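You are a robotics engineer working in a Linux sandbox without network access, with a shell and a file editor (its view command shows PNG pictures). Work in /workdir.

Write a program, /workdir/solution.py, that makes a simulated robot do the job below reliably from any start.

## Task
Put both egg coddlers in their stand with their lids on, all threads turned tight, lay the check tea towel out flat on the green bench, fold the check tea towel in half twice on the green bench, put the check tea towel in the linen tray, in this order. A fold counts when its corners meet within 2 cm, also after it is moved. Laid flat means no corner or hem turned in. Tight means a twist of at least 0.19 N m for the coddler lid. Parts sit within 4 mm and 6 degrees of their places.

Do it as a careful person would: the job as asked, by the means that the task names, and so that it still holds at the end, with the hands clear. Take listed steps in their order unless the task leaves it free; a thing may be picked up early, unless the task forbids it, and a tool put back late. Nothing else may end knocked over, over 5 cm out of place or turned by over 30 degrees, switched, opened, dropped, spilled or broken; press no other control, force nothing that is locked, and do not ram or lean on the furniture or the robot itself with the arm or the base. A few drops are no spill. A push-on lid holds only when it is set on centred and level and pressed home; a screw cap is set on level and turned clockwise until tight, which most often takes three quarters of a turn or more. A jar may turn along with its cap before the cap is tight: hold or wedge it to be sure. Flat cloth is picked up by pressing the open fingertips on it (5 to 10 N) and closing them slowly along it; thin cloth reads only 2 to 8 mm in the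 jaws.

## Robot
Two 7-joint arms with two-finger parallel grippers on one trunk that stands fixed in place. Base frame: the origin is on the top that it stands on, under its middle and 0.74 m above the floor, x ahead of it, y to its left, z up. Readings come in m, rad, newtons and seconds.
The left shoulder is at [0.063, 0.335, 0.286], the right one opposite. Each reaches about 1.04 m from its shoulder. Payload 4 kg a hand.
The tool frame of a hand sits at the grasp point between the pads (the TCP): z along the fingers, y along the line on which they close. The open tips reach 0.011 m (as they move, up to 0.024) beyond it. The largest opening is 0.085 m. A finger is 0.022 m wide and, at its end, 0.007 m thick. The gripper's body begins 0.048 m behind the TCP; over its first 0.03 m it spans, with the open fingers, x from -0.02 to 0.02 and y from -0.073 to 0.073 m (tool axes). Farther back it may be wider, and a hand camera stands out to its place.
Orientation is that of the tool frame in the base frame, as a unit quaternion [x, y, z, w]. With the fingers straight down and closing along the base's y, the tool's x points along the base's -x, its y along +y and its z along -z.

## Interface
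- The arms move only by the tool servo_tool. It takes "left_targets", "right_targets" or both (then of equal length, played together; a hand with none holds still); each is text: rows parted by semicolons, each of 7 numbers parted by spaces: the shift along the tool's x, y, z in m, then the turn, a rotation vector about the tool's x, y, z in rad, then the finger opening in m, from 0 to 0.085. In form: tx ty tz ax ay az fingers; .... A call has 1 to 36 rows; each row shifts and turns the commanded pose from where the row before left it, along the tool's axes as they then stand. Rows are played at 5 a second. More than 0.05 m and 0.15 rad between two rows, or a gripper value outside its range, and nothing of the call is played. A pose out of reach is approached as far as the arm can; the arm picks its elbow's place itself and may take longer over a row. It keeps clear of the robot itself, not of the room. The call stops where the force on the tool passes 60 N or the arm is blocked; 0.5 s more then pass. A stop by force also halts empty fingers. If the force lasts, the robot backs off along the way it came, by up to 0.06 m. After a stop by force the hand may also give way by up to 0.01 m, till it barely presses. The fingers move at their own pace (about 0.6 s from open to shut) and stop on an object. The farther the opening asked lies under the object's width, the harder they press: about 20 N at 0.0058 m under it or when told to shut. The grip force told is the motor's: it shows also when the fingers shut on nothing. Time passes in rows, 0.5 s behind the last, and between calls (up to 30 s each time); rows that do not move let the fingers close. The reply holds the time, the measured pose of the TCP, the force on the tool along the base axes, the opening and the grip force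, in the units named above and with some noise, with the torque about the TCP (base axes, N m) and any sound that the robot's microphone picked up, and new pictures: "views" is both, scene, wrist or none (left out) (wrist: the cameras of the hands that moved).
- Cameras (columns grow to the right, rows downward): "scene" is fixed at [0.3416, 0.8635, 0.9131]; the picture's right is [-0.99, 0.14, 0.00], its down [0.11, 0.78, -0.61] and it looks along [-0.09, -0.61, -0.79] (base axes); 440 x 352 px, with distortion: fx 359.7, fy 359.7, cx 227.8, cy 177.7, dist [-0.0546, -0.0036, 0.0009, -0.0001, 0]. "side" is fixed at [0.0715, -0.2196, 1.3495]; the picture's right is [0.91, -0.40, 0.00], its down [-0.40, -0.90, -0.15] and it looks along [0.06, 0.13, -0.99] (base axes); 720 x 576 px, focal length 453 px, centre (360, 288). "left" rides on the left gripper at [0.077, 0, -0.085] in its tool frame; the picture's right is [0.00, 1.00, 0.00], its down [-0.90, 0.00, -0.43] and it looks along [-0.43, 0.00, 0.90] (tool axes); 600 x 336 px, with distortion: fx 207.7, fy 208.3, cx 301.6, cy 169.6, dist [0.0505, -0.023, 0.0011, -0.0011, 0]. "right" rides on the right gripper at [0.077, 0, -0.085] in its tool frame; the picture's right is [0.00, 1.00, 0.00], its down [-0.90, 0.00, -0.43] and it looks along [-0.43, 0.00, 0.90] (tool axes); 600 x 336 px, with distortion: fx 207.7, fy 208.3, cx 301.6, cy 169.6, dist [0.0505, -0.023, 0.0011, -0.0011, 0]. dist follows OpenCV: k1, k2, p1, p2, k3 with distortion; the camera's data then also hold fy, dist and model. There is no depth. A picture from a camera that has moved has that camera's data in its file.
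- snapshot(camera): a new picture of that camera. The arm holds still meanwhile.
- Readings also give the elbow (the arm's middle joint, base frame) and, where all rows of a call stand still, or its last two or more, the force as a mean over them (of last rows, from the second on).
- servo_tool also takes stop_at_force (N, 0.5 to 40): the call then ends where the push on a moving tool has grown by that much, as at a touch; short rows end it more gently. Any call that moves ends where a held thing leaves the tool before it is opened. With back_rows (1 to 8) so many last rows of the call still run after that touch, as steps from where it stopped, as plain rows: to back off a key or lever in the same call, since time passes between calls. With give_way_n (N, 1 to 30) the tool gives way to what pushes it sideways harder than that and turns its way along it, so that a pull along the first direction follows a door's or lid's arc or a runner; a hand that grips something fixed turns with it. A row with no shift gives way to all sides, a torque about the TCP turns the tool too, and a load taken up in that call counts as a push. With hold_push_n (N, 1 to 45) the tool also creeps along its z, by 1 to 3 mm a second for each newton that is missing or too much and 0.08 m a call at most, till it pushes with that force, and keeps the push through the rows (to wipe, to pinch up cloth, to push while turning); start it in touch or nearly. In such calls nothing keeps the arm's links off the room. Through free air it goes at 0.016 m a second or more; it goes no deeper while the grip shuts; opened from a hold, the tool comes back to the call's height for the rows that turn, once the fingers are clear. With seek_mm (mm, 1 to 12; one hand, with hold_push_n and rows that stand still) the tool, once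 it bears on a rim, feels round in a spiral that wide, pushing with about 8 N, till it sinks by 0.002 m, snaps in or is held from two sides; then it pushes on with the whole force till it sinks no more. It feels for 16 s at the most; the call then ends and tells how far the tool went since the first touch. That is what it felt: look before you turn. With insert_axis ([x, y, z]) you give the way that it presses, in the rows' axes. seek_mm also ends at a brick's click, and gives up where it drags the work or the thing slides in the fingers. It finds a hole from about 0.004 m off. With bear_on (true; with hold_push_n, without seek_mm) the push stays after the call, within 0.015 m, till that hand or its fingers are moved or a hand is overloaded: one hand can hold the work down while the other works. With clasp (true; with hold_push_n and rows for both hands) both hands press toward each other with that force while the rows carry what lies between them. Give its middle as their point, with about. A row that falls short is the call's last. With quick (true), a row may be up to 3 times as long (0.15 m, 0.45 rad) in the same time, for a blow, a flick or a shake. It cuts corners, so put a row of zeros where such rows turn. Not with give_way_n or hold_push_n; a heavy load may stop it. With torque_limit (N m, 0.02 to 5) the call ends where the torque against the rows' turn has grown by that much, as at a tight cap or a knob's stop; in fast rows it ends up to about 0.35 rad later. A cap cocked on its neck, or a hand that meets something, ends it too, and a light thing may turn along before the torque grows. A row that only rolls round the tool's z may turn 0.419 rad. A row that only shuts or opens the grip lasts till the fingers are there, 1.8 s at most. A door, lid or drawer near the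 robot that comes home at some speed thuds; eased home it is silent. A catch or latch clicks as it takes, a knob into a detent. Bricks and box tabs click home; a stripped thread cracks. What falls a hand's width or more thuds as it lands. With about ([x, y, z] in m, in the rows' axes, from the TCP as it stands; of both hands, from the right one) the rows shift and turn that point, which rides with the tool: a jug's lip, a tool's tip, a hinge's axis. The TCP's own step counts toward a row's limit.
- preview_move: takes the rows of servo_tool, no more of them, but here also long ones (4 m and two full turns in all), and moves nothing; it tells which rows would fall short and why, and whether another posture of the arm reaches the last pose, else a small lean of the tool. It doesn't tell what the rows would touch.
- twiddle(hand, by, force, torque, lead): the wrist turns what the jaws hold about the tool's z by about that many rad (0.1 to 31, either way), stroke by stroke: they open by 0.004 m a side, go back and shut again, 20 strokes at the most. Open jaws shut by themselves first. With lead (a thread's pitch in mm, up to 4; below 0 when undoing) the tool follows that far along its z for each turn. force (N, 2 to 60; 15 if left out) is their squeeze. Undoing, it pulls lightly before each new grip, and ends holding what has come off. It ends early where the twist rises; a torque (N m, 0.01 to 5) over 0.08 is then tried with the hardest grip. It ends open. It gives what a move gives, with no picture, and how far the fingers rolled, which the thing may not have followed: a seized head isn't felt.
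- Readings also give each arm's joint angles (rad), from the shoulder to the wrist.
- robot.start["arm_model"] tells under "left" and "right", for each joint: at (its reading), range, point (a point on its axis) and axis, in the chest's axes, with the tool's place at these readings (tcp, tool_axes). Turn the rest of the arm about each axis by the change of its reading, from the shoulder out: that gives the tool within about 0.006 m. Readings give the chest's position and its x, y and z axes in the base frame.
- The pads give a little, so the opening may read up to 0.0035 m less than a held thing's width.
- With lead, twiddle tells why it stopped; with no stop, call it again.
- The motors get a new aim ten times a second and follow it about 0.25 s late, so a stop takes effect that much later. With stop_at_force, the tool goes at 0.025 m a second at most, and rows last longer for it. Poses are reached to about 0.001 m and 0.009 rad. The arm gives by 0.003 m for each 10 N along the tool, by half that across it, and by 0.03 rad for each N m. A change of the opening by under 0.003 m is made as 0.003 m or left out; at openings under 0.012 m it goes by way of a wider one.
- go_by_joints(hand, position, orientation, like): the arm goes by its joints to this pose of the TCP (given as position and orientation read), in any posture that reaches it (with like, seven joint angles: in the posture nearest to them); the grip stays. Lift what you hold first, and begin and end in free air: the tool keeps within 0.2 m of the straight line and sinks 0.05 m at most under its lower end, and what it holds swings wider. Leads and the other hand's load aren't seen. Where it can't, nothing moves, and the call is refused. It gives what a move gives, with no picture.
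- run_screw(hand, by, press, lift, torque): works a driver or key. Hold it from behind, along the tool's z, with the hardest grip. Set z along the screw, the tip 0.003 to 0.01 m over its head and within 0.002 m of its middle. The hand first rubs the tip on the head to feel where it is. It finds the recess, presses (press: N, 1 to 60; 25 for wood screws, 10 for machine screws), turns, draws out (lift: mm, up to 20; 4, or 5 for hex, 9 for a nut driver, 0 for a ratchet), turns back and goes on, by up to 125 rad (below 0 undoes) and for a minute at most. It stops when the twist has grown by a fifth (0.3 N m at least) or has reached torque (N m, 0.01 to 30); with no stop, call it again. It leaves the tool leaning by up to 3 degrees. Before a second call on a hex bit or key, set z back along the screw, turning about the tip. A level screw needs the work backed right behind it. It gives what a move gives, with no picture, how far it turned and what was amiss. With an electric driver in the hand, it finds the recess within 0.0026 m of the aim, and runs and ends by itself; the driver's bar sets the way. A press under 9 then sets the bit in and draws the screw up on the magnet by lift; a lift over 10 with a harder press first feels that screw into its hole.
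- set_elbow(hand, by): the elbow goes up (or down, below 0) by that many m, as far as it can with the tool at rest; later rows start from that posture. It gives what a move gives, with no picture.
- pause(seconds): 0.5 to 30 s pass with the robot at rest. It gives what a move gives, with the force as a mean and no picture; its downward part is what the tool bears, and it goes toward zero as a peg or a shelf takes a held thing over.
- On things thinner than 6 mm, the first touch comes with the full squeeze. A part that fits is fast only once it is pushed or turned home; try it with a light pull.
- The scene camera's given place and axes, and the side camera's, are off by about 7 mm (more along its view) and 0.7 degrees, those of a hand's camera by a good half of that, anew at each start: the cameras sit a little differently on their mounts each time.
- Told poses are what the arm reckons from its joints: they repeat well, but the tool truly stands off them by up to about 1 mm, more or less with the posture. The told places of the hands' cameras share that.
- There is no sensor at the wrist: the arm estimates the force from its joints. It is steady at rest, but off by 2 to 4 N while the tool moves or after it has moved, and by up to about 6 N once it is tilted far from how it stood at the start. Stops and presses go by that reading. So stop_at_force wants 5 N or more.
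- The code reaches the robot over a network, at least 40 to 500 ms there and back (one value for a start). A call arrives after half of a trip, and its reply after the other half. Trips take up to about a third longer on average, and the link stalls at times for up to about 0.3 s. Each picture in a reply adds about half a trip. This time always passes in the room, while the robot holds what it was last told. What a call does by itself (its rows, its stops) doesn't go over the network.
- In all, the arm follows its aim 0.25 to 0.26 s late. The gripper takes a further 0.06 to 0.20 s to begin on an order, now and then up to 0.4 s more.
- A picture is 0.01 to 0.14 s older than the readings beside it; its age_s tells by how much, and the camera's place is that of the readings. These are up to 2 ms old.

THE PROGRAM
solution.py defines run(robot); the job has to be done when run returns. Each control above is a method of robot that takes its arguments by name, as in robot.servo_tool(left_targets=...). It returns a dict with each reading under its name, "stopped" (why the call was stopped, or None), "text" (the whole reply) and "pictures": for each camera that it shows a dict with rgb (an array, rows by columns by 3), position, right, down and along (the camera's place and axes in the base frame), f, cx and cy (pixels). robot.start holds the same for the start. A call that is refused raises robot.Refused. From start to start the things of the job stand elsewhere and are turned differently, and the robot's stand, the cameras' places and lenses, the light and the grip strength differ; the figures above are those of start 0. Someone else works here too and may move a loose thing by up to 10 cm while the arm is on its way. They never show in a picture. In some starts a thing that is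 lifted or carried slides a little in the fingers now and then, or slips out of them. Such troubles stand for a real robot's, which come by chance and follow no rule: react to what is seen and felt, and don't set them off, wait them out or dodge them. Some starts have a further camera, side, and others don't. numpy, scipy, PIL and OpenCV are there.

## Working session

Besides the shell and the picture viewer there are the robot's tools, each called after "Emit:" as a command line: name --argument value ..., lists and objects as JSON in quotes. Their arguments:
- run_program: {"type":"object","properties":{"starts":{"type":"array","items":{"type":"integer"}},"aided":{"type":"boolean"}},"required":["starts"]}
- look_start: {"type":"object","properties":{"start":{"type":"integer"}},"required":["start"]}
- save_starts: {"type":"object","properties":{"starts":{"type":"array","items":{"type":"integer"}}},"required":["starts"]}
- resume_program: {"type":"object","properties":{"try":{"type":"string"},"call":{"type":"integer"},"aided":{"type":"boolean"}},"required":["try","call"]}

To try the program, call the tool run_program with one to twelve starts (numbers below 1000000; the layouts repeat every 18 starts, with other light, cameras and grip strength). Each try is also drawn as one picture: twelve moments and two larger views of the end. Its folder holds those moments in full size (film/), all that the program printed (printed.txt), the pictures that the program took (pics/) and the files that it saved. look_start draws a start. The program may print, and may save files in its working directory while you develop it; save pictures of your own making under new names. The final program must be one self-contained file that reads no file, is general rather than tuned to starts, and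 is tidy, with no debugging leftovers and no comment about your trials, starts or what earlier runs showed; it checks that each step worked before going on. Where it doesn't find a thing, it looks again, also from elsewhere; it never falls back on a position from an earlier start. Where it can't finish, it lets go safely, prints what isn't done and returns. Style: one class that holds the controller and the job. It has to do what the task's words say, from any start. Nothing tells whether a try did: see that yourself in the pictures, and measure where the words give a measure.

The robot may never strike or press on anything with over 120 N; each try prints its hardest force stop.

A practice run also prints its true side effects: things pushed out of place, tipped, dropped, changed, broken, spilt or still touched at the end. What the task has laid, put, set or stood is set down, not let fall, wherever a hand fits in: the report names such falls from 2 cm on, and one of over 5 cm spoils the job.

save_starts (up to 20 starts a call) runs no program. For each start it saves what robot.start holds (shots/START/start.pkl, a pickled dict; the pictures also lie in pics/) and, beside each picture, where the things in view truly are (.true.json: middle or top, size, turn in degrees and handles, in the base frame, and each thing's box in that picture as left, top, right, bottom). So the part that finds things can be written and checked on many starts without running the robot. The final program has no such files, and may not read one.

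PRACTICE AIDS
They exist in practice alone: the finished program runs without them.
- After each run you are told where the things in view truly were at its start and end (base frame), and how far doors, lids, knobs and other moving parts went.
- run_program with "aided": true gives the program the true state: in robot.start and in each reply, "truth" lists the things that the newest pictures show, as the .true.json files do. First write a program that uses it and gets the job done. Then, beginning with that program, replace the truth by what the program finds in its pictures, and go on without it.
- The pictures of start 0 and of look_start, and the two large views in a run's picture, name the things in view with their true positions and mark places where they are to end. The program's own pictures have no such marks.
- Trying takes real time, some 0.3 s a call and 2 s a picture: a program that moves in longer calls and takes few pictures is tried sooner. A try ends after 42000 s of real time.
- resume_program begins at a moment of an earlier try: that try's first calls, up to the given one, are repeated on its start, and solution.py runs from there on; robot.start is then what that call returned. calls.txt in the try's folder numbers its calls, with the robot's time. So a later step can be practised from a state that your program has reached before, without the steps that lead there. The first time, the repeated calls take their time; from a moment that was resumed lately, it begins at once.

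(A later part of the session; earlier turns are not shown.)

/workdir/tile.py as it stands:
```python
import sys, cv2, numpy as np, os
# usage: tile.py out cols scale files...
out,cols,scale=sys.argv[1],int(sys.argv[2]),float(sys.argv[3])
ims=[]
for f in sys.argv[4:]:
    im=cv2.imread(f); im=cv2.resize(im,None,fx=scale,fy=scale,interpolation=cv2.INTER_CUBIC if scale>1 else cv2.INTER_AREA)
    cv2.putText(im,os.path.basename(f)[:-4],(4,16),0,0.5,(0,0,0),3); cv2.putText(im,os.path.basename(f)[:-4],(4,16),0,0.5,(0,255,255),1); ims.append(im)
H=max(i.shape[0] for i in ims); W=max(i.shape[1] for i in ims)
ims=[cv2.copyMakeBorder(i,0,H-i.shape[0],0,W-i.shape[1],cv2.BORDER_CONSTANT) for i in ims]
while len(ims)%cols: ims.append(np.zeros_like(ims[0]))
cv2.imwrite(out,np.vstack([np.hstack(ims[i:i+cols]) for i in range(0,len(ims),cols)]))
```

Emit:
run_program --starts '[0,1,2,4,6,8,9,11,13,15,7,12]' --aided true

```text
start 0: the program ran to its end; ended at 57 s after 12 calls; force stops 0; side effects: dry towel is still touched; picture: runs/004_start0/film.png
truly, at the start (base frame, m): coddler stand middle [0.172, 0.228, 0.01], turned -160.0 degrees; egg coddler middle [0.439, 0.31, 0.029], turned 176.0 degrees; egg coddler middle [0.455, 0.396, 0.029], turned 30.0 degrees; coddler lid middle [0.254, 0.41, 0.018], turned -158.0 degrees; coddler lid middle [0.309, 0.297, 0.018], turned 40.0 degrees; check tea towel middle [0.302, -0.044, 0.018], its own corners [[0.331, 0.069, 0.003], [0.247, 0.047, 0.001], [0.262, 0.001, 0.034], [0.377, -0.112, 0.001]], 24% lying open; green bench top [0.235, -0.05, 0.0], turned 90.0 degrees; dry tray top [0.339, -0.406, 0.006], turned 116.0 degrees
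truly, at the end (base frame, m): coddler stand middle [0.172, 0.228, 0.01], turned -160.0 degrees; egg coddler middle [0.439, 0.31, 0.029], turned 176.0 degrees; egg coddler middle [0.455, 0.396, 0.029], turned 30.0 degrees; coddler lid middle [0.254, 0.41, 0.018], turned -158.0 degrees; coddler lid middle [0.309, 0.297, 0.018], turned 40.0 degrees; check tea towel middle [0.201, -0.049, 0.015], its own corners [[0.327, 0.024, 0.021], [0.178, 0.063, 0.001], [0.117, -0.047, 0.002], [0.292, -0.071, 0.001]], 27% lying open; green bench top [0.235, -0.05, 0.0], turned 90.0 degrees; dry tray top [0.339, -0.406, 0.006], turned 116.0 degrees; linen tray middle [0.339, -0.406, 0.015], turned 116.0 degrees
 t 9.2 left p [0.5005 0.42   0.2998] F [0.3, -1.8, 0.1] M [0.41, 0.22, 0.01] gap 0.0852 grip 0.0 stop None []
[-0.293, 0.356, -0.129, 1.449, 0.047, 1.344, 0.157]
 t 20.0 right p [ 0.332  -0.0441  0.25  ] F [-1.6, 0.6, -1.3] M [0.07, -0.14, 0.1] gap 0.0852 grip 0.1 stop None []
[1.663, 0.178, 0.77, 1.955, 0.152, 0.878, -1.002]
real 40.33554220199585
stopped: stopped in row 1 (right hand): the force on the tool changed by as much as was asked; the commanded pose now lies on the row's line, as far along as the tool got
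pinch t 34.2 right p [0.2575 0.0309 0.0258] F [0.2, -1.0, 7.1] M [0.24, -0.07, 0.23] gap 0.0039 grip 1.7 stop None []
stopped: stopped in row 3 (right hand): the held thing left the tool; the commanded pose is now the measured one
 t 39.0 right p [ 0.4192 -0.0435  0.6011] F [-2.1, -1.5, -0.5] M [0.27, -0.25, 0.22] gap 0.0 grip 16.4 stop None []
{'name': 'check tea towel', 'centre': [0.302, -0.044, 0.018], 'corners': [[0.358, 0.062, 0.013], [0.204, -0.01, 0.015], [0.277, -0.173, 0.016], [0.389, -0.141, 0.001]], 'top_z': 0.055, 'own_corners': [[0.331, 0.069, 0.004], [0.239, 0.04, 0.001], [0.262, 0.001, 0.035], [0.377, -0.112, 0.001]], 'lies_open': 0.24}
real 131.78874158859253
{'name': 'check tea towel', 'centre': [0.201, -0.049, 0.015], 'corners': [[0.178, 0.063, 0.001], [0.07, -0.082, 0.003], [0.237, -0.173, 0.018], [0.327, 0.024, 0.021]], 'top_z': 0.049, 'own_corners': [[0.327, 0.024, 0.021], [0.178, 0.063, 0.001], [0.117, -0.047, 0.002], [0.292, -0.071, 0.001]], 'lies_open': 0.27}
{'name': 'check tea towel', 'centre': [0.201, -0.049, 0.015], 'corners': [[0.178, 0.063, 0.001], [0.07, -0.082, 0.003], [0.237, -0.173, 0.018], [0.327, 0.024, 0.021]], 'top_z': 0.049, 'own_corners': [[0.327, 0.024, 0.021], [0.178, 0.063, 0.001], [0.117, -0.047, 0.002], [0.292, -0.071, 0.001]], 'lies_open': 0.27}
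real 1798435067.37327 196.48061537742615

start 1: the program ran to its end; ended at 49 s after 12 calls; force stops 0; side effects: dry towel is still touched; picture: runs/004_start1/film.png
truly, at the start (base frame, m): coddler stand middle [0.287, 0.205, 0.01], turned 6.0 degrees; egg coddler middle [0.385, 0.14, 0.029], turned 111.0 degrees; egg coddler middle [0.151, 0.212, 0.029], turned 119.0 degrees; coddler lid middle [0.225, 0.377, 0.018], turned -158.0 degrees; coddler lid middle [0.338, 0.357, 0.018], turned -104.0 degrees; check tea towel middle [0.319, -0.029, 0.02], its own corners [[0.38, 0.07, 0.004], [0.291, 0.074, 0.001], [0.296, 0.003, 0.059], [0.435, -0.127, 0.001]], 27% lying open; green bench top [0.185, -0.05, 0.0], turned 90.0 degrees; dry tray top [0.276, -0.392, 0.006], turned 78.0 degrees
truly, at the end (base frame, m): coddler stand middle [0.287, 0.205, 0.01], turned 6.0 degrees; egg coddler middle [0.385, 0.14, 0.029], turned 111.0 degrees; egg coddler middle [0.151, 0.212, 0.029], turned 119.0 degrees; coddler lid middle [0.225, 0.377, 0.018], turned -158.0 degrees; coddler lid middle [0.338, 0.357, 0.018], turned -104.0 degrees; check tea towel middle [0.202, -0.032, 0.016], its own corners [[0.338, -0.091, 0.001], [0.225, 0.089, 0.004], [0.118, -0.014, 0.043], [0.305, -0.045, 0.001]], 29% lying open; green bench top [0.185, -0.05, 0.0], turned 90.0 degrees; dry tray top [0.276, -0.392, 0.006], turned 78.0 degrees; linen tray middle [0.276, -0.392, 0.015], turned 78.0 degrees
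 t 7.3 left p [0.4996 0.4205 0.2998] F [-1.1, -0.4, 1.5] M [0.09, -0.2, 0.08] gap 0.0851 grip 0.1 stop None []
[-0.321, 0.356, -0.166, 1.449, 0.058, 1.344, 0.155]
 t 17.7 right p [ 0.3492 -0.0295  0.2501] F [0.0, -1.3, 2.1] M [0.02, -0.05, 0.21] gap 0.0851 grip 0.0 stop None []
[1.56, 0.229, 0.705, 1.89, 0.105, 0.888, -0.941]
real 33.26782488822937
stopped: stopped in row 1 (right hand): the force on the tool changed by as much as was asked; the commanded pose now lies on the row's line, as far along as the tool got
pinch t 26.3 right p [0.298  0.0563 0.0254] F [0.3, 1.2, 6.7] M [-0.15, -0.15, 0.04] gap 0.0 grip 33.0 stop None []
 t 31.6 right p [ 0.4211 -0.0282  0.5995] F [0.2, -0.1, 1.8] M [-0.56, 0.06, -0.03] gap 0.0 grip 30.0 stop None []
{'name': 'check tea towel', 'centre': [0.317, -0.028, 0.02], 'corners': [[0.376, 0.073, 0.005], [0.205, -0.026, 0.013], [0.32, -0.169, 0.014], [0.435, -0.127, 0.001]], 'top_z': 0.062, 'own_corners': [[0.376, 0.073, 0.005], [0.286, 0.076, 0.001], [0.294, 0.002, 0.059], [0.435, -0.127, 0.001]], 'lies_open': 0.27}
real 121.5007050037384
{'name': 'check tea towel', 'centre': [0.202, -0.032, 0.016], 'corners': [[0.225, 0.089, 0.004], [0.083, -0.045, 0.014], [0.209, -0.138, 0.011], [0.338, -0.091, 0.001]], 'top_z': 0.049, 'own_corners': [[0.338, -0.091, 0.001], [0.225, 0.089, 0.004], [0.118, -0.014, 0.043], [0.305, -0.045, 0.001]], 'lies_open': 0.29}
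{'name': 'check tea towel', 'centre': [0.202, -0.032, 0.016], 'corners': [[0.225, 0.089, 0.004], [0.083, -0.045, 0.014], [0.209, -0.138, 0.011], [0.338, -0.091, 0.001]], 'top_z': 0.049, 'own_corners': [[0.338, -0.091, 0.001], [0.225, 0.089, 0.004], [0.118, -0.014, 0.043], [0.305, -0.045, 0.001]], 'lies_open': 0.29}
real 1798435036.7560503 202.08621788024902

start 2: the program ran to its end; ended at 56 s after 12 calls; force stops 0; side effects: dry towel is still touched; picture: runs/004_start2/film.png
truly, at the start (base frame, m): coddler stand middle [0.307, 0.481, 0.01], turned -20.0 degrees; egg coddler middle [0.391, 0.266, 0.029], turned -140.0 degrees; egg coddler middle [0.18, 0.189, 0.029], turned 110.0 degrees; coddler lid middle [0.157, 0.433, 0.018], turned 180.0 degrees; coddler lid middle [0.469, 0.365, 0.018], turned -25.0 degrees; check tea towel middle [0.323, 0.003, 0.02], its own corners [[0.321, 0.119, 0.005], [0.256, 0.06, 0.001], [0.232, -0.005, 0.001], [0.424, -0.074, 0.001]], 23% lying open; green bench top [0.185, 0.0, 0.0], turned 90.0 degrees; dry tray top [0.289, -0.333, 0.006], turned 91.0 degrees
truly, at the end (base frame, m): coddler stand middle [0.307, 0.481, 0.01], turned -20.0 degrees; egg coddler middle [0.391, 0.266, 0.029], turned -140.0 degrees; egg coddler middle [0.18, 0.189, 0.029], turned 110.0 degrees; coddler lid middle [0.157, 0.433, 0.018], turned 180.0 degrees; coddler lid middle [0.469, 0.365, 0.018], turned -25.0 degrees; check tea towel middle [0.36, -0.015, 0.009], its own corners [[0.469, -0.032, 0.001], [0.241, -0.071, 0.03], [0.455, -0.045, 0.007], [0.567, 0.082, 0.015]], 31% lying open; green bench top [0.185, 0.0, 0.0], turned 90.0 degrees; dry tray top [0.289, -0.333, 0.006], turned 91.0 degrees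; linen tray middle [0.289, -0.333, 0.015], turned 91.0 degrees
 t 8.3 left p [0.5003 0.4204 0.2998] F [-0.1, -0.1, -0.9] M [0.04, 0.13, 0.14] gap 0.0852 grip 0.1 stop None []
[-0.298, 0.356, -0.131, 1.447, 0.044, 1.344, 0.162]
 t 18.6 right p [0.3528 0.0029 0.2493] F [2.1, -0.5, 0.3] M [0.14, 0.3, -0.02] gap 0.0852 grip 0.1 stop None []
[1.527, 0.295, 0.646, 1.806, 0.084, 0.913, -0.963]
real 37.74598002433777
stopped: stopped in row 1 (right hand): the force on the tool changed by as much as was asked; the commanded pose now lies on the row's line, as far along as the tool got
pinch t 31.4 right p [0.272  0.0493 0.0279] F [1.0, 0.1, 7.2] M [-0.05, 0.02, -0.07] gap 0.0076 grip 4.7 stop None []
 t 36.9 right p [0.4187 0.0035 0.6005] F [2.3, -0.8, -1.7] M [0.21, 0.1, 0.04] gap 0.0019 grip 24.7 stop None []
{'name': 'check tea towel', 'centre': [0.453, 0.024, 0.393], 'corners': [[0.471, 0.103, 0.193], [0.389, 0.079, 0.251], [0.419, -0.035, 0.448], [0.54, 0.001, 0.325]], 'top_z': 0.604, 'own_corners': [[0.444, 0.002, 0.269], [0.476, -0.03, 0.492], [0.54, 0.001, 0.325], [0.471, 0.103, 0.193]], 'lies_open': 0.13}
real 182.0614733695984
{'name': 'check tea towel', 'centre': [0.36, -0.015, 0.009], 'corners': [[0.567, 0.082, 0.015], [0.164, -0.002, 0.01], [0.232, -0.08, 0.001], [0.559, 0.053, 0.024]], 'top_z': 0.032, 'own_corners': [[0.469, -0.032, 0.001], [0.24, -0.071, 0.03], [0.455, -0.045, 0.007], [0.567, 0.082, 0.015]], 'lies_open': 0.31}
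{'name': 'check tea towel', 'centre': [0.36, -0.015, 0.009], 'corners': [[0.567, 0.082, 0.015], [0.164, -0.002, 0.01], [0.232, -0.08, 0.001], [0.559, 0.053, 0.024]], 'top_z': 0.032, 'own_corners': [[0.469, -0.032, 0.001], [0.241, -0.071, 0.03], [0.455, -0.045, 0.007], [0.567, 0.082, 0.015]], 'lies_open': 0.31}
real 1798435067.4188855 288.7593128681183

start 4: the program ran to its end; ended at 51 s after 12 calls; force stops 0; side effects: dry towel is still touched; picture: runs/004_start4/film.png
truly, at the start (base frame, m): coddler stand middle [0.195, 0.207, 0.01], turned -172.0 degrees; egg coddler middle [0.18, 0.351, 0.029], turned 177.0 degrees; egg coddler middle [0.37, 0.184, 0.029], turned -168.0 degrees; coddler lid middle [0.342, 0.434, 0.018], turned -128.0 degrees; coddler lid middle [0.432, 0.357, 0.018], turned -94.0 degrees; check tea towel middle [0.278, -0.114, 0.018], its own corners [[0.336, -0.007, 0.002], [0.25, 0.0, 0.001], [0.272, -0.075, 0.041], [0.369, -0.23, 0.001]], 26% lying open; green bench top [0.185, -0.05, 0.0], turned 90.0 degrees; dry tray top [0.335, -0.413, 0.006], turned 78.0 degrees
truly, at the end (base frame, m): coddler stand middle [0.195, 0.207, 0.01], turned -172.0 degrees; egg coddler middle [0.18, 0.351, 0.029], turned 177.0 degrees; egg coddler middle [0.37, 0.184, 0.029], turned -168.0 degrees; coddler lid middle [0.342, 0.434, 0.018], turned -128.0 degrees; coddler lid middle [0.432, 0.357, 0.018], turned -94.0 degrees; check tea towel middle [0.184, -0.12, 0.018], its own corners [[0.297, -0.05, 0.03], [0.177, 0.004, 0.001], [0.143, -0.079, 0.044], [0.314, -0.187, 0.001]], 28% lying open; green bench top [0.185, -0.05, 0.0], turned 90.0 degrees; dry tray top [0.335, -0.413, 0.006], turned 78.0 degrees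; linen tray middle [0.335, -0.413, 0.015], turned 78.0 degrees
 t 9.1 left p [0.5005 0.42   0.3001] F [-1.2, -0.7, 0.0] M [0.21, -0.17, 0.06] gap 0.0851 grip 0.1 stop None []
[-0.297, 0.353, -0.127, 1.45, 0.042, 1.34, 0.168]
 t 19.9 right p [ 0.308  -0.1142  0.2503] F [1.6, 0.0, -0.2] M [0.06, 0.36, 0.12] gap 0.0851 grip 0.1 stop None []
[0.754, -0.003, -0.182, 2.11, 0.311, 0.88, -1.112]
real 40.87746548652649
stopped: stopped in row 1 (right hand): the force on the tool changed by as much as was asked; the commanded pose now lies on the row's line, as far along as the tool got
pinch t 28.5 right p [ 0.2554 -0.0187  0.0254] F [2.2, -1.3, 6.1] M [0.17, 0.51, 0.12] gap 0.0 grip 28.8 stop None []
stopped: stopped in row 3 (right hand): the held thing left the tool; the commanded pose is now the measured one
 t 33.4 right p [ 0.42   -0.1131  0.6   ] F [1.6, -1.7, -0.8] M [0.27, 0.29, 0.42] gap 0.0 grip 28.4 stop None []
{'name': 'check tea towel', 'centre': [0.278, -0.114, 0.018], 'corners': [[0.241, -0.004, 0.001], [0.257, -0.251, 0.015], [0.369, -0.23, 0.001], [0.361, -0.021, 0.007]], 'top_z': 0.059, 'own_corners': [[0.336, -0.007, 0.002], [0.241, -0.004, 0.001], [0.272, -0.075, 0.041], [0.369, -0.23, 0.001]], 'lies_open': 0.26}
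real 129.0620300769806
{'name': 'check tea towel', 'centre': [0.184, -0.12, 0.018], 'corners': [[0.177, 0.004, 0.001], [0.064, -0.142, 0.017], [0.241, -0.246, 0.005], [0.297, -0.051, 0.031]], 'top_z': 0.052, 'own_corners': [[0.297, -0.051, 0.031], [0.177, 0.004, 0.001], [0.143, -0.079, 0.044], [0.314, -0.187, 0.001]], 'lies_open': 0.28}
{'name': 'check tea towel', 'centre': [0.184, -0.12, 0.018], 'corners': [[0.177, 0.004, 0.001], [0.064, -0.142, 0.017], [0.241, -0.246, 0.005], [0.297, -0.05, 0.03]], 'top_z': 0.052, 'own_corners': [[0.297, -0.05, 0.03], [0.177, 0.004, 0.001], [0.143, -0.079, 0.044], [0.314, -0.187, 0.001]], 'lies_open': 0.28}
real 1798435036.4297652 203.72075486183167

start 6: the program ran to its end; ended at 53 s after 12 calls; force stops 0; side effects: dry towel is still touched; picture: runs/004_start6/film.png
truly, at the start (base frame, m): coddler stand middle [0.388, 0.156, 0.01], turned -58.0 degrees; egg coddler middle [0.222, 0.311, 0.029], turned -88.0 degrees; egg coddler middle [0.329, 0.336, 0.029], turned 21.0 degrees; coddler lid middle [0.442, 0.28, 0.018], turned -55.0 degrees; coddler lid middle [0.448, 0.433, 0.018], turned -32.0 degrees; check tea towel middle [0.382, -0.102, 0.018], its own corners [[0.45, -0.004, 0.01], [0.367, 0.015, 0.001], [0.339, -0.024, 0.001], [0.396, -0.266, 0.001]], 27% lying open; green bench top [0.235, -0.05, 0.0], turned 90.0 degrees; dry tray top [0.391, -0.386, 0.006], turned 62.0 degrees; linen tray middle [0.391, -0.386, 0.015], turned 62.0 degrees
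truly, at the end (base frame, m): coddler stand middle [0.388, 0.156, 0.01], turned -58.0 degrees; egg coddler middle [0.222, 0.311, 0.029], turned -88.0 degrees; egg coddler middle [0.329, 0.336, 0.029], turned 21.0 degrees; coddler lid middle [0.442, 0.28, 0.018], turned -55.0 degrees; coddler lid middle [0.448, 0.433, 0.018], turned -32.0 degrees; check tea towel middle [0.386, -0.099, 0.005], its own corners [[0.364, -0.079, 0.003], [0.186, -0.104, 0.012], [0.455, 0.11, 0.001], [0.614, -0.104, 0.003]], 60% lying open; green bench top [0.235, -0.05, 0.0], turned 90.0 degrees; dry tray top [0.391, -0.386, 0.006], turned 62.0 degrees; linen tray middle [0.391, -0.386, 0.015], turned 62.0 degrees
 t 8.4 left p [0.5006 0.42   0.3003] F [0.1, 1.2, -1.1] M [-0.19, -0.01, 0.06] gap 0.0851 grip 0.1 stop None []
[-0.279, 0.353, -0.106, 1.45, 0.037, 1.34, 0.171]
 t 18.5 right p [ 0.4122 -0.1015  0.2498] F [-0.6, 0.0, 0.1] M [0.01, -0.11, 0.02] gap 0.0851 grip 0.2 stop None []
[1.087, 0.176, 0.435, 1.923, 0.155, 0.827, -0.756]
real 38.84943413734436
stopped: stopped in row 1 (right hand): the force on the tool changed by as much as was asked; the commanded pose now lies on the row's line, as far along as the tool got
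pinch t 28.1 right p [ 0.3705 -0.004   0.0256] F [-2.6, 0.1, 6.7] M [0.0, -0.42, 0.15] gap 0.0016 grip 32.7 stop None []
 t 33.7 right p [ 0.4206 -0.1022  0.6   ] F [0.2, -0.2, 0.1] M [-0.14, 0.12, 0.17] gap 0.0016 grip 32.9 stop None []
{'name': 'check tea towel', 'centre': [0.412, -0.102, 0.326], 'corners': [[0.443, -0.012, 0.16], [0.328, -0.114, 0.142], [0.346, -0.169, 0.209], [0.51, -0.151, 0.208]], 'top_z': 0.579, 'own_corners': [[0.466, -0.101, 0.365], [0.452, -0.084, 0.569], [0.51, -0.151, 0.208], [0.35, -0.072, 0.081]], 'lies_open': 0.15}
real 162.16985416412354
{'name': 'check tea towel', 'centre': [0.386, -0.099, 0.005], 'corners': [[0.455, 0.11, 0.001], [0.153, -0.104, 0.009], [0.436, -0.21, 0.013], [0.614, -0.116, -0.026]], 'top_z': 0.044, 'own_corners': [[0.364, -0.079, 0.003], [0.186, -0.104, 0.012], [0.455, 0.11, 0.001], [0.615, -0.105, 0.003]], 'lies_open': 0.6}
{'name': 'check tea towel', 'centre': [0.386, -0.099, 0.005], 'corners': [[0.455, 0.11, 0.001], [0.152, -0.104, 0.008], [0.436, -0.21, 0.013], [0.614, -0.116, -0.026]], 'top_z': 0.044, 'own_corners': [[0.364, -0.079, 0.003], [0.186, -0.104, 0.012], [0.455, 0.11, 0.001], [0.614, -0.104, 0.003]], 'lies_open': 0.6}
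real 1798435036.4667392 283.8886671066284

start 8: the program ran to its end; ended at 54 s after 12 calls; force stops 0; side effects: dry towel is still touched; picture: runs/004_start8/film.png
truly, at the start (base frame, m): coddler stand middle [0.251, 0.275, 0.01], turned -127.0 degrees; egg coddler middle [0.326, 0.482, 0.029], turned 47.0 degrees; egg coddler middle [0.178, 0.399, 0.029], turned -104.0 degrees; coddler lid middle [0.496, 0.233, 0.018], turned -57.0 degrees; coddler lid middle [0.399, 0.378, 0.018], turned 52.0 degrees; check tea towel middle [0.371, 0.056, 0.017], its own corners [[0.386, 0.178, 0.003], [0.307, 0.142, 0.001], [0.237, 0.003, 0.003], [0.506, -0.045, 0.001]], 31% lying open; green bench top [0.235, 0.05, 0.0], turned 90.0 degrees; dry tray top [0.313, -0.266, 0.006], turned 75.0 degrees; linen tray middle [0.313, -0.266, 0.015], turned 75.0 degrees
truly, at the end (base frame, m): coddler stand middle [0.251, 0.275, 0.01], turned -127.0 degrees; egg coddler middle [0.326, 0.482, 0.029], turned 47.0 degrees; egg coddler middle [0.178, 0.399, 0.029], turned -104.0 degrees; coddler lid middle [0.496, 0.233, 0.018], turned -57.0 degrees; coddler lid middle [0.399, 0.378, 0.018], turned 52.0 degrees; check tea towel middle [0.411, 0.056, 0.004], its own corners [[0.413, 0.208, 0.012], [0.184, 0.065, 0.03], [0.539, 0.127, 0.001], [0.607, -0.034, -0.063]], 52% lying open; green bench top [0.235, 0.05, 0.0], turned 90.0 degrees; dry tray top [0.313, -0.266, 0.006], turned 75.0 degrees; linen tray middle [0.313, -0.266, 0.015], turned 75.0 degrees
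 t 8.0 left p [0.5004 0.4205 0.2999] F [-0.1, 1.3, -1.3] M [-0.36, 0.31, -0.11] gap 0.0852 grip 0.0 stop None []
[-0.291, 0.358, -0.124, 1.445, 0.044, 1.347, 0.164]
 t 17.8 right p [0.4016 0.0563 0.2499] F [-1.6, 0.0, 0.0] M [0.09, -0.32, -0.09] gap 0.0852 grip 0.1 stop None []
[1.447, 0.473, 0.689, 1.573, -0.087, 0.995, -0.799]
real 34.84715175628662
stopped: stopped in row 1 (right hand): the force on the tool changed by as much as was asked; the commanded pose now lies on the row's line, as far along as the tool got
pinch t 31.4 right p [0.3203 0.1279 0.0255] F [-0.7, 0.4, 6.8] M [-0.09, -0.21, -0.15] gap 0.004 grip 3.8 stop None []
 t 36.9 right p [0.422  0.0571 0.5995] F [-3.8, 0.8, -0.2] M [-0.23, -0.49, -0.33] gap 0.0016 grip 30.6 stop None []
{'name': 'check tea towel', 'centre': [0.444, 0.071, 0.318], 'corners': [[0.498, 0.168, 0.23], [0.349, 0.028, 0.163], [0.382, -0.014, 0.141], [0.545, 0.117, 0.283]], 'top_z': 0.602, 'own_corners': [[0.445, 0.048, 0.314], [0.438, 0.066, 0.602], [0.427, 0.103, 0.176], [0.458, 0.067, 0.063]], 'lies_open': 0.12}
real 168.83131551742554
{'name': 'check tea towel', 'centre': [0.411, 0.056, 0.004], 'corners': [[0.396, 0.233, 0.012], [0.165, 0.04, 0.013], [0.581, -0.085, 0.008], [0.585, 0.053, 0.001]], 'top_z': 0.03, 'own_corners': [[0.413, 0.208, 0.012], [0.184, 0.065, 0.03], [0.539, 0.127, 0.001], [0.607, -0.034, -0.063]], 'lies_open': 0.52}
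{'name': 'check tea towel', 'centre': [0.411, 0.056, 0.004], 'corners': [[0.396, 0.233, 0.012], [0.165, 0.04, 0.013], [0.581, -0.085, 0.008], [0.585, 0.053, 0.001]], 'top_z': 0.03, 'own_corners': [[0.413, 0.208, 0.012], [0.184, 0.065, 0.03], [0.539, 0.127, 0.001], [0.607, -0.034, -0.063]], 'lies_open': 0.52}
real 1798435066.8800392 270.61107063293457

start 9: the program ran to its end; ended at 50 s after 12 calls; force stops 0; side effects: dry towel is still touched; picture: runs/004_start9/film.png
truly, at the start (base frame, m): coddler stand middle [0.445, 0.294, 0.01], turned -162.0 degrees; egg coddler middle [0.21, 0.293, 0.029], turned 111.0 degrees; egg coddler middle [0.315, 0.312, 0.029], turned -66.0 degrees; coddler lid middle [0.388, 0.481, 0.018], turned -75.0 degrees; coddler lid middle [0.205, 0.513, 0.018], turned -36.0 degrees; check tea towel middle [0.325, 0.011, 0.02], its own corners [[0.392, 0.099, 0.005], [0.311, 0.126, 0.001], [0.293, 0.044, 0.052], [0.392, -0.085, 0.001]], 25% lying open; green bench top [0.235, 0.0, 0.0], turned 90.0 degrees; dry tray top [0.378, -0.295, 0.006], turned 89.0 degrees; linen tray middle [0.378, -0.295, 0.015], turned 89.0 degrees
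truly, at the end (base frame, m): coddler stand middle [0.445, 0.294, 0.01], turned -162.0 degrees; egg coddler middle [0.21, 0.293, 0.029], turned 111.0 degrees; egg coddler middle [0.315, 0.312, 0.029], turned -66.0 degrees; coddler lid middle [0.388, 0.481, 0.018], turned -75.0 degrees; coddler lid middle [0.205, 0.513, 0.018], turned -36.0 degrees; check tea towel middle [0.202, 0.005, 0.016], its own corners [[0.337, 0.04, 0.028], [0.211, 0.143, 0.012], [0.125, -0.01, 0.02], [0.294, -0.051, 0.001]], 31% lying open; green bench top [0.235, 0.0, 0.0], turned 90.0 degrees; dry tray top [0.378, -0.295, 0.006], turned 89.0 degrees; linen tray middle [0.378, -0.295, 0.015], turned 89.0 degrees
 t 8.7 left p [0.5002 0.4203 0.2999] F [0.8, 0.2, 0.2] M [0.13, 0.17, 0.01] gap 0.085 grip 0.2 stop None []
[-0.297, 0.354, -0.138, 1.45, 0.052, 1.34, 0.15]
 t 19.0 right p [0.3551 0.0114 0.2503] F [0.8, 2.4, -1.0] M [-0.36, 0.13, 0.09] gap 0.085 grip 0.0 stop None []
[1.489, 0.309, 0.604, 1.777, 0.079, 0.929, -0.967]
real 37.334754943847656
stopped: stopped in row 1 (right hand): the force on the tool changed by as much as was asked; the commanded pose now lies on the row's line, as far along as the tool got
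pinch t 27.5 right p [0.3143 0.1067 0.0258] F [1.0, 0.9, 7.3] M [-0.13, 0.16, 0.12] gap 0.0 grip 23.4 stop None []
 t 32.6 right p [0.4204 0.0106 0.5992] F [1.0, 0.7, -1.2] M [-0.15, 0.19, 0.04] gap 0.0 grip 23.4 stop None []
{'name': 'check tea towel', 'centre': [0.324, 0.012, 0.02], 'corners': [[0.348, 0.122, 0.008], [0.215, 0.043, 0.003], [0.288, -0.11, 0.002], [0.392, -0.085, 0.001]], 'top_z': 0.07, 'own_corners': [[0.393, 0.1, 0.005], [0.304, 0.128, 0.008], [0.291, 0.045, 0.052], [0.392, -0.085, 0.001]], 'lies_open': 0.25}
real 105.02494764328003
{'name': 'check tea towel', 'centre': [0.202, 0.005, 0.016], 'corners': [[0.211, 0.143, 0.012], [0.079, -0.048, 0.017], [0.231, -0.115, 0.01], [0.339, 0.05, 0.036]], 'top_z': 0.055, 'own_corners': [[0.337, 0.04, 0.028], [0.211, 0.143, 0.012], [0.125, -0.01, 0.02], [0.294, -0.051, 0.001]], 'lies_open': 0.31}
{'name': 'check tea towel', 'centre': [0.202, 0.005, 0.016], 'corners': [[0.211, 0.143, 0.012], [0.079, -0.048, 0.017], [0.231, -0.115, 0.01], [0.339, 0.05, 0.036]], 'top_z': 0.055, 'own_corners': [[0.337, 0.04, 0.028], [0.211, 0.143, 0.012], [0.125, -0.01, 0.02], [0.294, -0.051, 0.001]], 'lies_open': 0.31}
real 1798435066.1542544 175.31241607666016

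start 11: the program ran to its end; ended at 55 s after 12 calls; force stops 0; side effects: dry towel is still touched; picture: runs/004_start11/film.png
truly, at the start (base frame, m): coddler stand middle [0.315, 0.295, 0.01], turned 90.0 degrees; egg coddler middle [0.209, 0.144, 0.029], turned -68.0 degrees; egg coddler middle [0.208, 0.404, 0.029], turned -143.0 degrees; coddler lid middle [0.522, 0.264, 0.018], turned 27.0 degrees; coddler lid middle [0.357, 0.493, 0.018], turned 81.0 degrees; check tea towel middle [0.308, 0.002, 0.018], its own corners [[0.331, 0.125, 0.002], [0.242, 0.114, 0.001], [0.239, 0.024, 0.001], [0.403, -0.125, 0.001]], 28% lying open; green bench top [0.235, 0.0, 0.0], turned 90.0 degrees; dry tray top [0.367, -0.272, 0.006], turned 86.0 degrees; linen tray middle [0.367, -0.272, 0.015], turned 86.0 degrees
truly, at the end (base frame, m): coddler stand middle [0.315, 0.295, 0.01], turned 90.0 degrees; egg coddler middle [0.209, 0.144, 0.029], turned -68.0 degrees; egg coddler middle [0.208, 0.404, 0.029], turned -143.0 degrees; coddler lid middle [0.522, 0.264, 0.018], turned 27.0 degrees; coddler lid middle [0.357, 0.493, 0.018], turned 81.0 degrees; check tea towel middle [0.206, 0.006, 0.015], its own corners [[0.34, 0.061, 0.033], [0.231, 0.141, 0.001], [0.13, 0.007, 0.016], [0.287, -0.05, 0.001]], 27% lying open; green bench top [0.235, 0.0, 0.0], turned 90.0 degrees; dry tray top [0.367, -0.272, 0.006], turned 86.0 degrees; linen tray middle [0.367, -0.272, 0.015], turned 86.0 degrees
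 t 9.3 left p [0.4998 0.4196 0.2998] F [-0.5, -0.3, -0.5] M [-0.03, -0.27, 0.09] gap 0.0853 grip 0.0 stop None []
[-0.297, 0.351, -0.136, 1.456, 0.051, 1.337, 0.159]
 t 20.2 right p [0.338  0.0018 0.2496] F [0.1, 0.1, -1.5] M [0.1, -0.15, 0.0] gap 0.0853 grip 0.1 stop None []
[1.546, 0.269, 0.618, 1.833, 0.117, 0.915, -1.018]
real 40.71048307418823
stopped: stopped in row 1 (right hand): the force on the tool changed by as much as was asked; the commanded pose now lies on the row's line, as far along as the tool got
pinch t 30.0 right p [0.2523 0.0988 0.026 ] F [-0.4, -0.3, 7.0] M [-0.08, -0.07, -0.03] gap 0.0 grip 28.0 stop None []
 t 36.5 right p [0.4205 0.0017 0.6   ] F [1.4, 1.4, -1.0] M [0.01, 0.07, -0.2] gap 0.0 grip 27.8 stop None []
{'name': 'check tea towel', 'centre': [0.307, 0.003, 0.018], 'corners': [[0.357, 0.117, 0.01], [0.234, 0.114, 0.001], [0.284, -0.127, 0.013], [0.406, -0.139, 0.001]], 'top_z': 0.059, 'own_corners': [[0.331, 0.125, 0.003], [0.234, 0.114, 0.001], [0.236, 0.027, 0.008], [0.403, -0.125, 0.001]], 'lies_open': 0.29}
real 130.15493869781494
{'name': 'check tea towel', 'centre': [0.206, 0.006, 0.015], 'corners': [[0.231, 0.141, 0.001], [0.093, -0.008, 0.006], [0.226, -0.135, 0.012], [0.341, 0.061, 0.033]], 'top_z': 0.051, 'own_corners': [[0.341, 0.061, 0.033], [0.231, 0.141, 0.001], [0.13, 0.007, 0.016], [0.288, -0.05, 0.001]], 'lies_open': 0.27}
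{'name': 'check tea towel', 'centre': [0.206, 0.006, 0.015], 'corners': [[0.231, 0.141, 0.001], [0.093, -0.008, 0.006], [0.225, -0.135, 0.012], [0.34, 0.061, 0.033]], 'top_z': 0.051, 'own_corners': [[0.34, 0.061, 0.033], [0.231, 0.141, 0.001], [0.13, 0.007, 0.016], [0.287, -0.05, 0.001]], 'lies_open': 0.27}
real 1798435037.272861 205.33877801895142

start 13: the program ran to its end; ended at 50 s after 12 calls; force stops 0; side effects: dry towel is still touched; picture: runs/004_start13/film.png
truly, at the start (base frame, m): coddler stand middle [0.338, 0.19, 0.01], turned 159.0 degrees; egg coddler middle [0.204, 0.492, 0.029], turned 26.0 degrees; egg coddler middle [0.203, 0.406, 0.029], turned 88.0 degrees; coddler lid middle [0.386, 0.402, 0.018], turned -138.0 degrees; coddler lid middle [0.176, 0.218, 0.018], turned -93.0 degrees; check tea towel middle [0.339, -0.028, 0.019], its own corners [[0.393, 0.067, 0.006], [0.308, 0.068, 0.001], [0.338, -0.05, 0.066], [0.446, -0.109, 0.004]], 25% lying open; green bench top [0.235, 0.0, 0.0], turned 90.0 degrees; dry tray top [0.347, -0.326, 0.006], turned 75.0 degrees
truly, at the end (base frame, m): coddler stand middle [0.338, 0.19, 0.01], turned 159.0 degrees; egg coddler middle [0.204, 0.492, 0.029], turned 26.0 degrees; egg coddler middle [0.203, 0.406, 0.029], turned 88.0 degrees; coddler lid middle [0.386, 0.402, 0.018], turned -138.0 degrees; coddler lid middle [0.176, 0.218, 0.018], turned -93.0 degrees; check tea towel middle [0.199, -0.028, 0.015], its own corners [[0.318, 0.013, 0.031], [0.231, 0.08, 0.001], [0.132, -0.048, 0.015], [0.285, -0.07, 0.003]], 24% lying open; green bench top [0.235, 0.0, 0.0], turned 90.0 degrees; dry tray top [0.347, -0.326, 0.006], turned 75.0 degrees; linen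 tray middle [0.347, -0.326, 0.015], turned 75.0 degrees
 t 9.0 left p [0.4999 0.4204 0.2999] F [2.3, 1.8, -0.9] M [-0.28, 0.35, -0.03] gap 0.0851 grip 0.0 stop None []
[-0.29, 0.351, -0.12, 1.454, 0.042, 1.339, 0.162]
 t 19.0 right p [ 0.3688 -0.0277  0.25  ] F [1.1, -1.3, 0.5] M [0.13, 0.35, -0.09] gap 0.0851 grip 0.0 stop None []
[1.531, 0.264, 0.737, 1.857, 0.058, 0.88, -0.86]
real 41.76367521286011
stopped: stopped in row 1 (right hand): the force on the tool changed by as much as was asked; the commanded pose now lies on the row's line, as far along as the tool got
pinch t 28.0 right p [0.3145 0.05   0.0259] F [-0.5, -0.6, 8.0] M [-0.15, -0.03, -0.17] gap 0.0 grip 27.3 stop None []
 t 33.1 right p [ 0.4217 -0.0276  0.5989] F [1.1, 0.6, -0.9] M [0.24, 0.03, -0.02] gap 0.0 grip 27.0 stop None []
{'name': 'check tea towel', 'centre': [0.338, -0.024, 0.018], 'corners': [[0.389, 0.07, 0.007], [0.23, -0.016, 0.017], [0.294, -0.148, 0.006], [0.446, -0.109, 0.004]], 'top_z': 0.064, 'own_corners': [[0.389, 0.07, 0.007], [0.307, 0.07, 0.001], [0.336, -0.052, 0.056], [0.446, -0.109, 0.004]], 'lies_open': 0.26}
real 138.40661334991455
{'name': 'check tea towel', 'centre': [0.199, -0.028, 0.015], 'corners': [[0.231, 0.08, 0.001], [0.1, -0.098, 0.016], [0.253, -0.138, 0.01], [0.316, 0.02, 0.013]], 'top_z': 0.051, 'own_corners': [[0.318, 0.013, 0.031], [0.231, 0.08, 0.001], [0.132, -0.048, 0.015], [0.285, -0.07, 0.003]], 'lies_open': 0.24}
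{'name': 'check tea towel', 'centre': [0.199, -0.028, 0.015], 'corners': [[0.231, 0.08, 0.001], [0.1, -0.098, 0.016], [0.253, -0.138, 0.01], [0.316, 0.02, 0.013]], 'top_z': 0.051, 'own_corners': [[0.318, 0.013, 0.031], [0.231, 0.08, 0.001], [0.132, -0.048, 0.015], [0.285, -0.07, 0.003]], 'lies_open': 0.24}
real 1798435036.687692 214.43932795524597

start 15: the program ran to its end; ended at 47 s after 12 calls; force stops 0; side effects: dry towel is still touched; picture: runs/004_start15/film.png
truly, at the start (base frame, m): coddler stand middle [0.201, 0.205, 0.01], turned -16.0 degrees; egg coddler middle [0.208, 0.376, 0.029], turned -99.0 degrees; egg coddler middle [0.284, 0.479, 0.029], turned -91.0 degrees; coddler lid middle [0.332, 0.342, 0.018], turned -147.0 degrees; coddler lid middle [0.381, 0.459, 0.018], turned 8.0 degrees; check tea towel middle [0.324, -0.034, 0.02], its own corners [[0.315, 0.077, 0.012], [0.246, 0.032, 0.001], [0.254, -0.006, 0.001], [0.437, -0.108, 0.001]], 23% lying open; green bench top [0.235, 0.0, 0.0], turned 90.0 degrees; dry tray top [0.287, -0.413, 0.006], turned 97.0 degrees
truly, at the end (base frame, m): coddler stand middle [0.201, 0.205, 0.01], turned -16.0 degrees; egg coddler middle [0.208, 0.376, 0.029], turned -99.0 degrees; egg coddler middle [0.284, 0.479, 0.029], turned -91.0 degrees; coddler lid middle [0.332, 0.342, 0.018], turned -147.0 degrees; coddler lid middle [0.381, 0.459, 0.018], turned 8.0 degrees; check tea towel middle [0.426, -0.025, 0.002], its own corners [[0.443, -0.107, 0.006], [0.174, -0.032, 0.007], [0.567, -0.043, 0.001], [0.604, 0.027, -0.087]], 46% lying open; green bench top [0.235, 0.0, 0.0], turned 90.0 degrees; dry tray top [0.287, -0.413, 0.006], turned 97.0 degrees;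 linen tray middle [0.287, -0.413, 0.015], turned 97.0 degrees
 t 8.1 left p [0.5002 0.4202 0.2995] F [-0.9, 1.3, 0.8] M [-0.2, -0.36, -0.01] gap 0.0853 grip 0.1 stop None []
[-0.293, 0.356, -0.124, 1.447, 0.042, 1.346, 0.162]
 t 17.9 right p [ 0.3538 -0.0338  0.2503] F [0.5, 0.3, 0.9] M [-0.03, -0.17, 0.1] gap 0.0853 grip 0.1 stop None []
[1.691, 0.253, 0.895, 1.899, 0.035, 0.876, -0.857]
real 39.0991632938385
stopped: stopped in row 1 (right hand): the force on the tool changed by as much as was asked; the commanded pose now lies on the row's line, as far along as the tool got
pinch t 24.1 right p [0.2619 0.0211 0.0303] F [0.6, 1.7, 10.3] M [0.32, -0.13, 0.09] gap 0.0041 grip 17.4 stop None []
 t 29.1 right p [ 0.4219 -0.032   0.5997] F [-0.9, 1.5, -0.8] M [-0.17, -0.49, -0.19] gap 0.002 grip 28.3 stop None []
{'name': 'check tea towel', 'centre': [0.467, -0.022, 0.354], 'corners': [[0.456, 0.056, 0.36], [0.366, 0.042, 0.224], [0.456, -0.13, 0.23], [0.551, -0.023, 0.227]], 'top_z': 0.599, 'own_corners': [[0.382, 0.018, 0.347], [0.44, -0.023, 0.575], [0.366, 0.042, 0.224], [0.502, -0.092, 0.139]], 'lies_open': 0.15}
real 150.62857675552368
{'name': 'check tea towel', 'centre': [0.426, -0.025, 0.002], 'corners': [[0.19, -0.017, 0.001], [0.162, -0.037, 0.007], [0.568, -0.144, 0.015], [0.593, 0.074, -0.006]], 'top_z': 0.023, 'own_corners': [[0.443, -0.107, 0.006], [0.174, -0.032, 0.007], [0.567, -0.043, 0.001], [0.598, 0.027, -0.087]], 'lies_open': 0.46}
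{'name': 'check tea towel', 'centre': [0.426, -0.025, 0.002], 'corners': [[0.19, -0.017, 0.001], [0.162, -0.038, 0.007], [0.568, -0.144, 0.015], [0.593, 0.074, -0.006]], 'top_z': 0.023, 'own_corners': [[0.443, -0.107, 0.006], [0.174, -0.032, 0.007], [0.567, -0.043, 0.001], [0.604, 0.027, -0.087]], 'lies_open': 0.46}
real 1798435036.473306 272.2848608493805

start 7: the program ran to its end; ended at 58 s after 12 calls; force stops 0; side effects: dry towel is still touched; picture: runs/004_start7/film.png
truly, at the start (base frame, m): coddler stand middle [0.317, 0.423, 0.01], turned -25.0 degrees; egg coddler middle [0.093, 0.165, 0.029], turned 59.0 degrees; egg coddler middle [0.393, 0.076, 0.029], turned 106.0 degrees; coddler lid middle [0.492, 0.2, 0.018], turned -167.0 degrees; coddler lid middle [0.483, 0.333, 0.018], turned -73.0 degrees; check tea towel middle [0.368, -0.141, 0.02], its own corners [[0.368, -0.029, 0.005], [0.293, -0.061, 0.001], [0.345, -0.124, 0.061], [0.486, -0.209, 0.001]], 25% lying open; green bench top [0.235, -0.05, 0.0], turned 90.0 degrees; dry tray top [0.297, -0.435, 0.006], turned 76.0 degrees
truly, at the end (base frame, m): coddler stand middle [0.317, 0.423, 0.01], turned -25.0 degrees; egg coddler middle [0.093, 0.165, 0.029], turned 59.0 degrees; egg coddler middle [0.393, 0.076, 0.029], turned 106.0 degrees; coddler lid middle [0.492, 0.2, 0.018], turned -167.0 degrees; coddler lid middle [0.483, 0.333, 0.018], turned -73.0 degrees; check tea towel middle [0.409, -0.134, 0.004], its own corners [[0.395, 0.02, 0.016], [0.187, -0.133, 0.03], [0.531, -0.052, 0.001], [0.618, -0.216, -0.055]], 53% lying open; green bench top [0.235, -0.05, 0.0], turned 90.0 degrees; dry tray top [0.297, -0.435, 0.006], turned 76.0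 degrees; linen tray middle [0.297, -0.435, 0.015], turned 76.0 degrees
 t 8.0 left p [0.4996 0.4203 0.2998] F [-1.1, -0.6, 0.7] M [0.07, -0.29, -0.03] gap 0.0851 grip 0.1 stop None []
[-0.318, 0.353, -0.159, 1.454, 0.052, 1.339, 0.157]
 t 17.7 right p [ 0.3979 -0.1411  0.25  ] F [-0.4, -1.4, 3.3] M [0.19, 0.03, -0.2] gap 0.0851 grip 0.0 stop None []
[1.04, 0.091, 0.426, 2.016, 0.188, 0.808, -0.733]
real 33.639225482940674
stopped: stopped in row 1 (right hand): the force on the tool changed by as much as was asked; the commanded pose now lies on the row's line, as far along as the tool got
pinch t 27.5 right p [ 0.3074 -0.075   0.0256] F [-0.4, -0.8, 7.0] M [0.22, 0.07, -0.16] gap 0.0015 grip 35.7 stop None []
 t 33.7 right p [ 0.4186 -0.1411  0.6003] F [0.6, -2.1, 2.1] M [0.16, 0.4, -0.14] gap 0.0015 grip 36.1 stop None []
{'name': 'check tea towel', 'centre': [0.426, -0.138, 0.318], 'corners': [[0.446, -0.048, 0.234], [0.338, -0.179, 0.158], [0.375, -0.218, 0.13], [0.509, -0.084, 0.277]], 'top_z': 0.599, 'own_corners': [[0.443, -0.157, 0.295], [0.433, -0.133, 0.599], [0.428, -0.076, 0.188], [0.449, -0.171, 0.074]], 'lies_open': 0.13}
real 138.40798711776733
{'name': 'check tea towel', 'centre': [0.409, -0.134, 0.004], 'corners': [[0.375, 0.041, 0.017], [0.161, -0.146, 0.03], [0.6, -0.26, 0.005], [0.592, -0.141, -0.008]], 'top_z': 0.03, 'own_corners': [[0.395, 0.02, 0.016], [0.187, -0.133, 0.029], [0.531, -0.052, 0.001], [0.618, -0.216, -0.055]], 'lies_open': 0.53}
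{'name': 'check tea towel', 'centre': [0.409, -0.134, 0.004], 'corners': [[0.375, 0.041, 0.017], [0.161, -0.147, 0.031], [0.6, -0.26, 0.005], [0.592, -0.141, -0.008]], 'top_z': 0.031, 'own_corners': [[0.395, 0.02, 0.016], [0.187, -0.133, 0.03], [0.531, -0.052, 0.001], [0.618, -0.216, -0.055]], 'lies_open': 0.53}
real 1798435062.5462286 277.89915347099304

start 12: the program ran to its end; ended at 57 s after 12 calls; force stops 0; side effects: dry towel is still touched; picture: runs/004_start12/film.png
truly, at the start (base frame, m): coddler stand middle [0.24, 0.231, 0.01], turned -18.0 degrees; egg coddler middle [0.433, 0.48, 0.029], turned -126.0 degrees; egg coddler middle [0.379, 0.114, 0.029], turned 21.0 degrees; coddler lid middle [0.26, 0.405, 0.018], turned 23.0 degrees; coddler lid middle [0.424, 0.349, 0.018], turned -114.0 degrees; check tea towel middle [0.25, -0.127, 0.02], its own corners [[0.326, -0.031, 0.006], [0.238, -0.015, 0.001], [0.239, -0.071, 0.037], [0.311, -0.23, 0.002]], 23% lying open; green bench top [0.185, -0.05, 0.0], turned 90.0 degrees; dry tray top [0.341, -0.342, 0.006], turned 93.0 degrees; linen tray middle [0.341, -0.342, 0.015], turned 93.0 degrees
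truly, at the end (base frame, m): coddler stand middle [0.24, 0.231, 0.01], turned -18.0 degrees; egg coddler middle [0.433, 0.48, 0.029], turned -126.0 degrees; egg coddler middle [0.379, 0.114, 0.029], turned 21.0 degrees; coddler lid middle [0.26, 0.405, 0.018], turned 23.0 degrees; coddler lid middle [0.424, 0.349, 0.018], turned -114.0 degrees; check tea towel middle [0.191, -0.128, 0.019], its own corners [[0.322, -0.069, 0.037], [0.219, -0.002, 0.001], [0.158, -0.085, 0.053], [0.29, -0.224, 0.001]], 25% lying open; green bench top [0.185, -0.05, 0.0], turned 90.0 degrees; dry tray top [0.341, -0.342, 0.006], turned 93.0 degrees; linen tray middle [0.341, -0.342, 0.015], turned 93.0 degrees
 t 8.6 left p [0.4999 0.4198 0.3003] F [-0.7, -0.2, 0.0] M [0.05, 0.02, 0.11] gap 0.0852 grip 0.0 stop None []
[-0.291, 0.354, -0.126, 1.447, 0.045, 1.347, 0.161]
 t 19.6 right p [ 0.2801 -0.1268  0.25  ] F [-0.7, -2.6, -2.3] M [0.24, -0.34, -0.06] gap 0.0852 grip 0.0 stop None []
[0.049, -0.082, -0.871, 2.154, 0.234, 0.873, -1.056]
real 38.56304144859314
stopped: stopped in row 1 (right hand): the force on the tool changed by as much as was asked; the commanded pose now lies on the row's line, as far along as the tool got
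pinch t 29.5 right p [ 0.241  -0.0344  0.0256] F [-0.3, -0.1, 7.2] M [-0.14, -0.26, -0.07] gap 0.0 grip 14.3 stop None []
 t 35.1 right p [ 0.4212 -0.1269  0.6007] F [-1.9, -0.6, -0.5] M [0.34, -0.44, -0.36] gap 0.0 grip 14.7 stop None []
{'name': 'check tea towel', 'centre': [0.249, -0.126, 0.019], 'corners': [[0.227, -0.013, 0.001], [0.174, -0.225, 0.018], [0.309, -0.234, 0.017], [0.335, -0.04, 0.012]], 'top_z': 0.052, 'own_corners': [[0.326, -0.03, 0.006], [0.227, -0.013, 0.001], [0.238, -0.071, 0.037], [0.31, -0.229, 0.002]], 'lies_open': 0.24}
real 109.79664373397827
{'name': 'check tea towel', 'centre': [0.191, -0.128, 0.019], 'corners': [[0.219, -0.002, 0.001], [0.124, -0.215, 0.018], [0.29, -0.224, 0.001], [0.322, -0.069, 0.037]], 'top_z': 0.054, 'own_corners': [[0.322, -0.069, 0.037], [0.219, -0.002, 0.001], [0.158, -0.086, 0.053], [0.29, -0.224, 0.001]], 'lies_open': 0.25}
{'name': 'check tea towel', 'centre': [0.191, -0.128, 0.019], 'corners': [[0.219, -0.002, 0.001], [0.124, -0.215, 0.018], [0.29, -0.224, 0.001], [0.322, -0.069, 0.037]], 'top_z': 0.054, 'own_corners': [[0.322, -0.069, 0.037], [0.219, -0.002, 0.001], [0.158, -0.085, 0.053], [0.29, -0.224, 0.001]], 'lies_open': 0.25}
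real 1798435067.8980844 204.0193793773651
```

```bash
cd /workdir
ls runs/004_start6/pics/*.png | xargs -n1 basename | tr '\n' ' '; python3 tile.py view/a.png 3 1 $(for s in 6 7 15; do ls runs/004_start$s/pics/*_left.png | tail -n 2; ls runs/004_start$s/pics/*_right.png | tail -n 1; done) $(ls runs/004_start11/pics/*_right.png | tail -n 3)
```

```text
000_left.png 000_right.png 000_scene.png 000_side.png 005_right.png 007_right.png 009_right.png 012_scene.png 013_left.png 016_scene.png 017_left.png 
```

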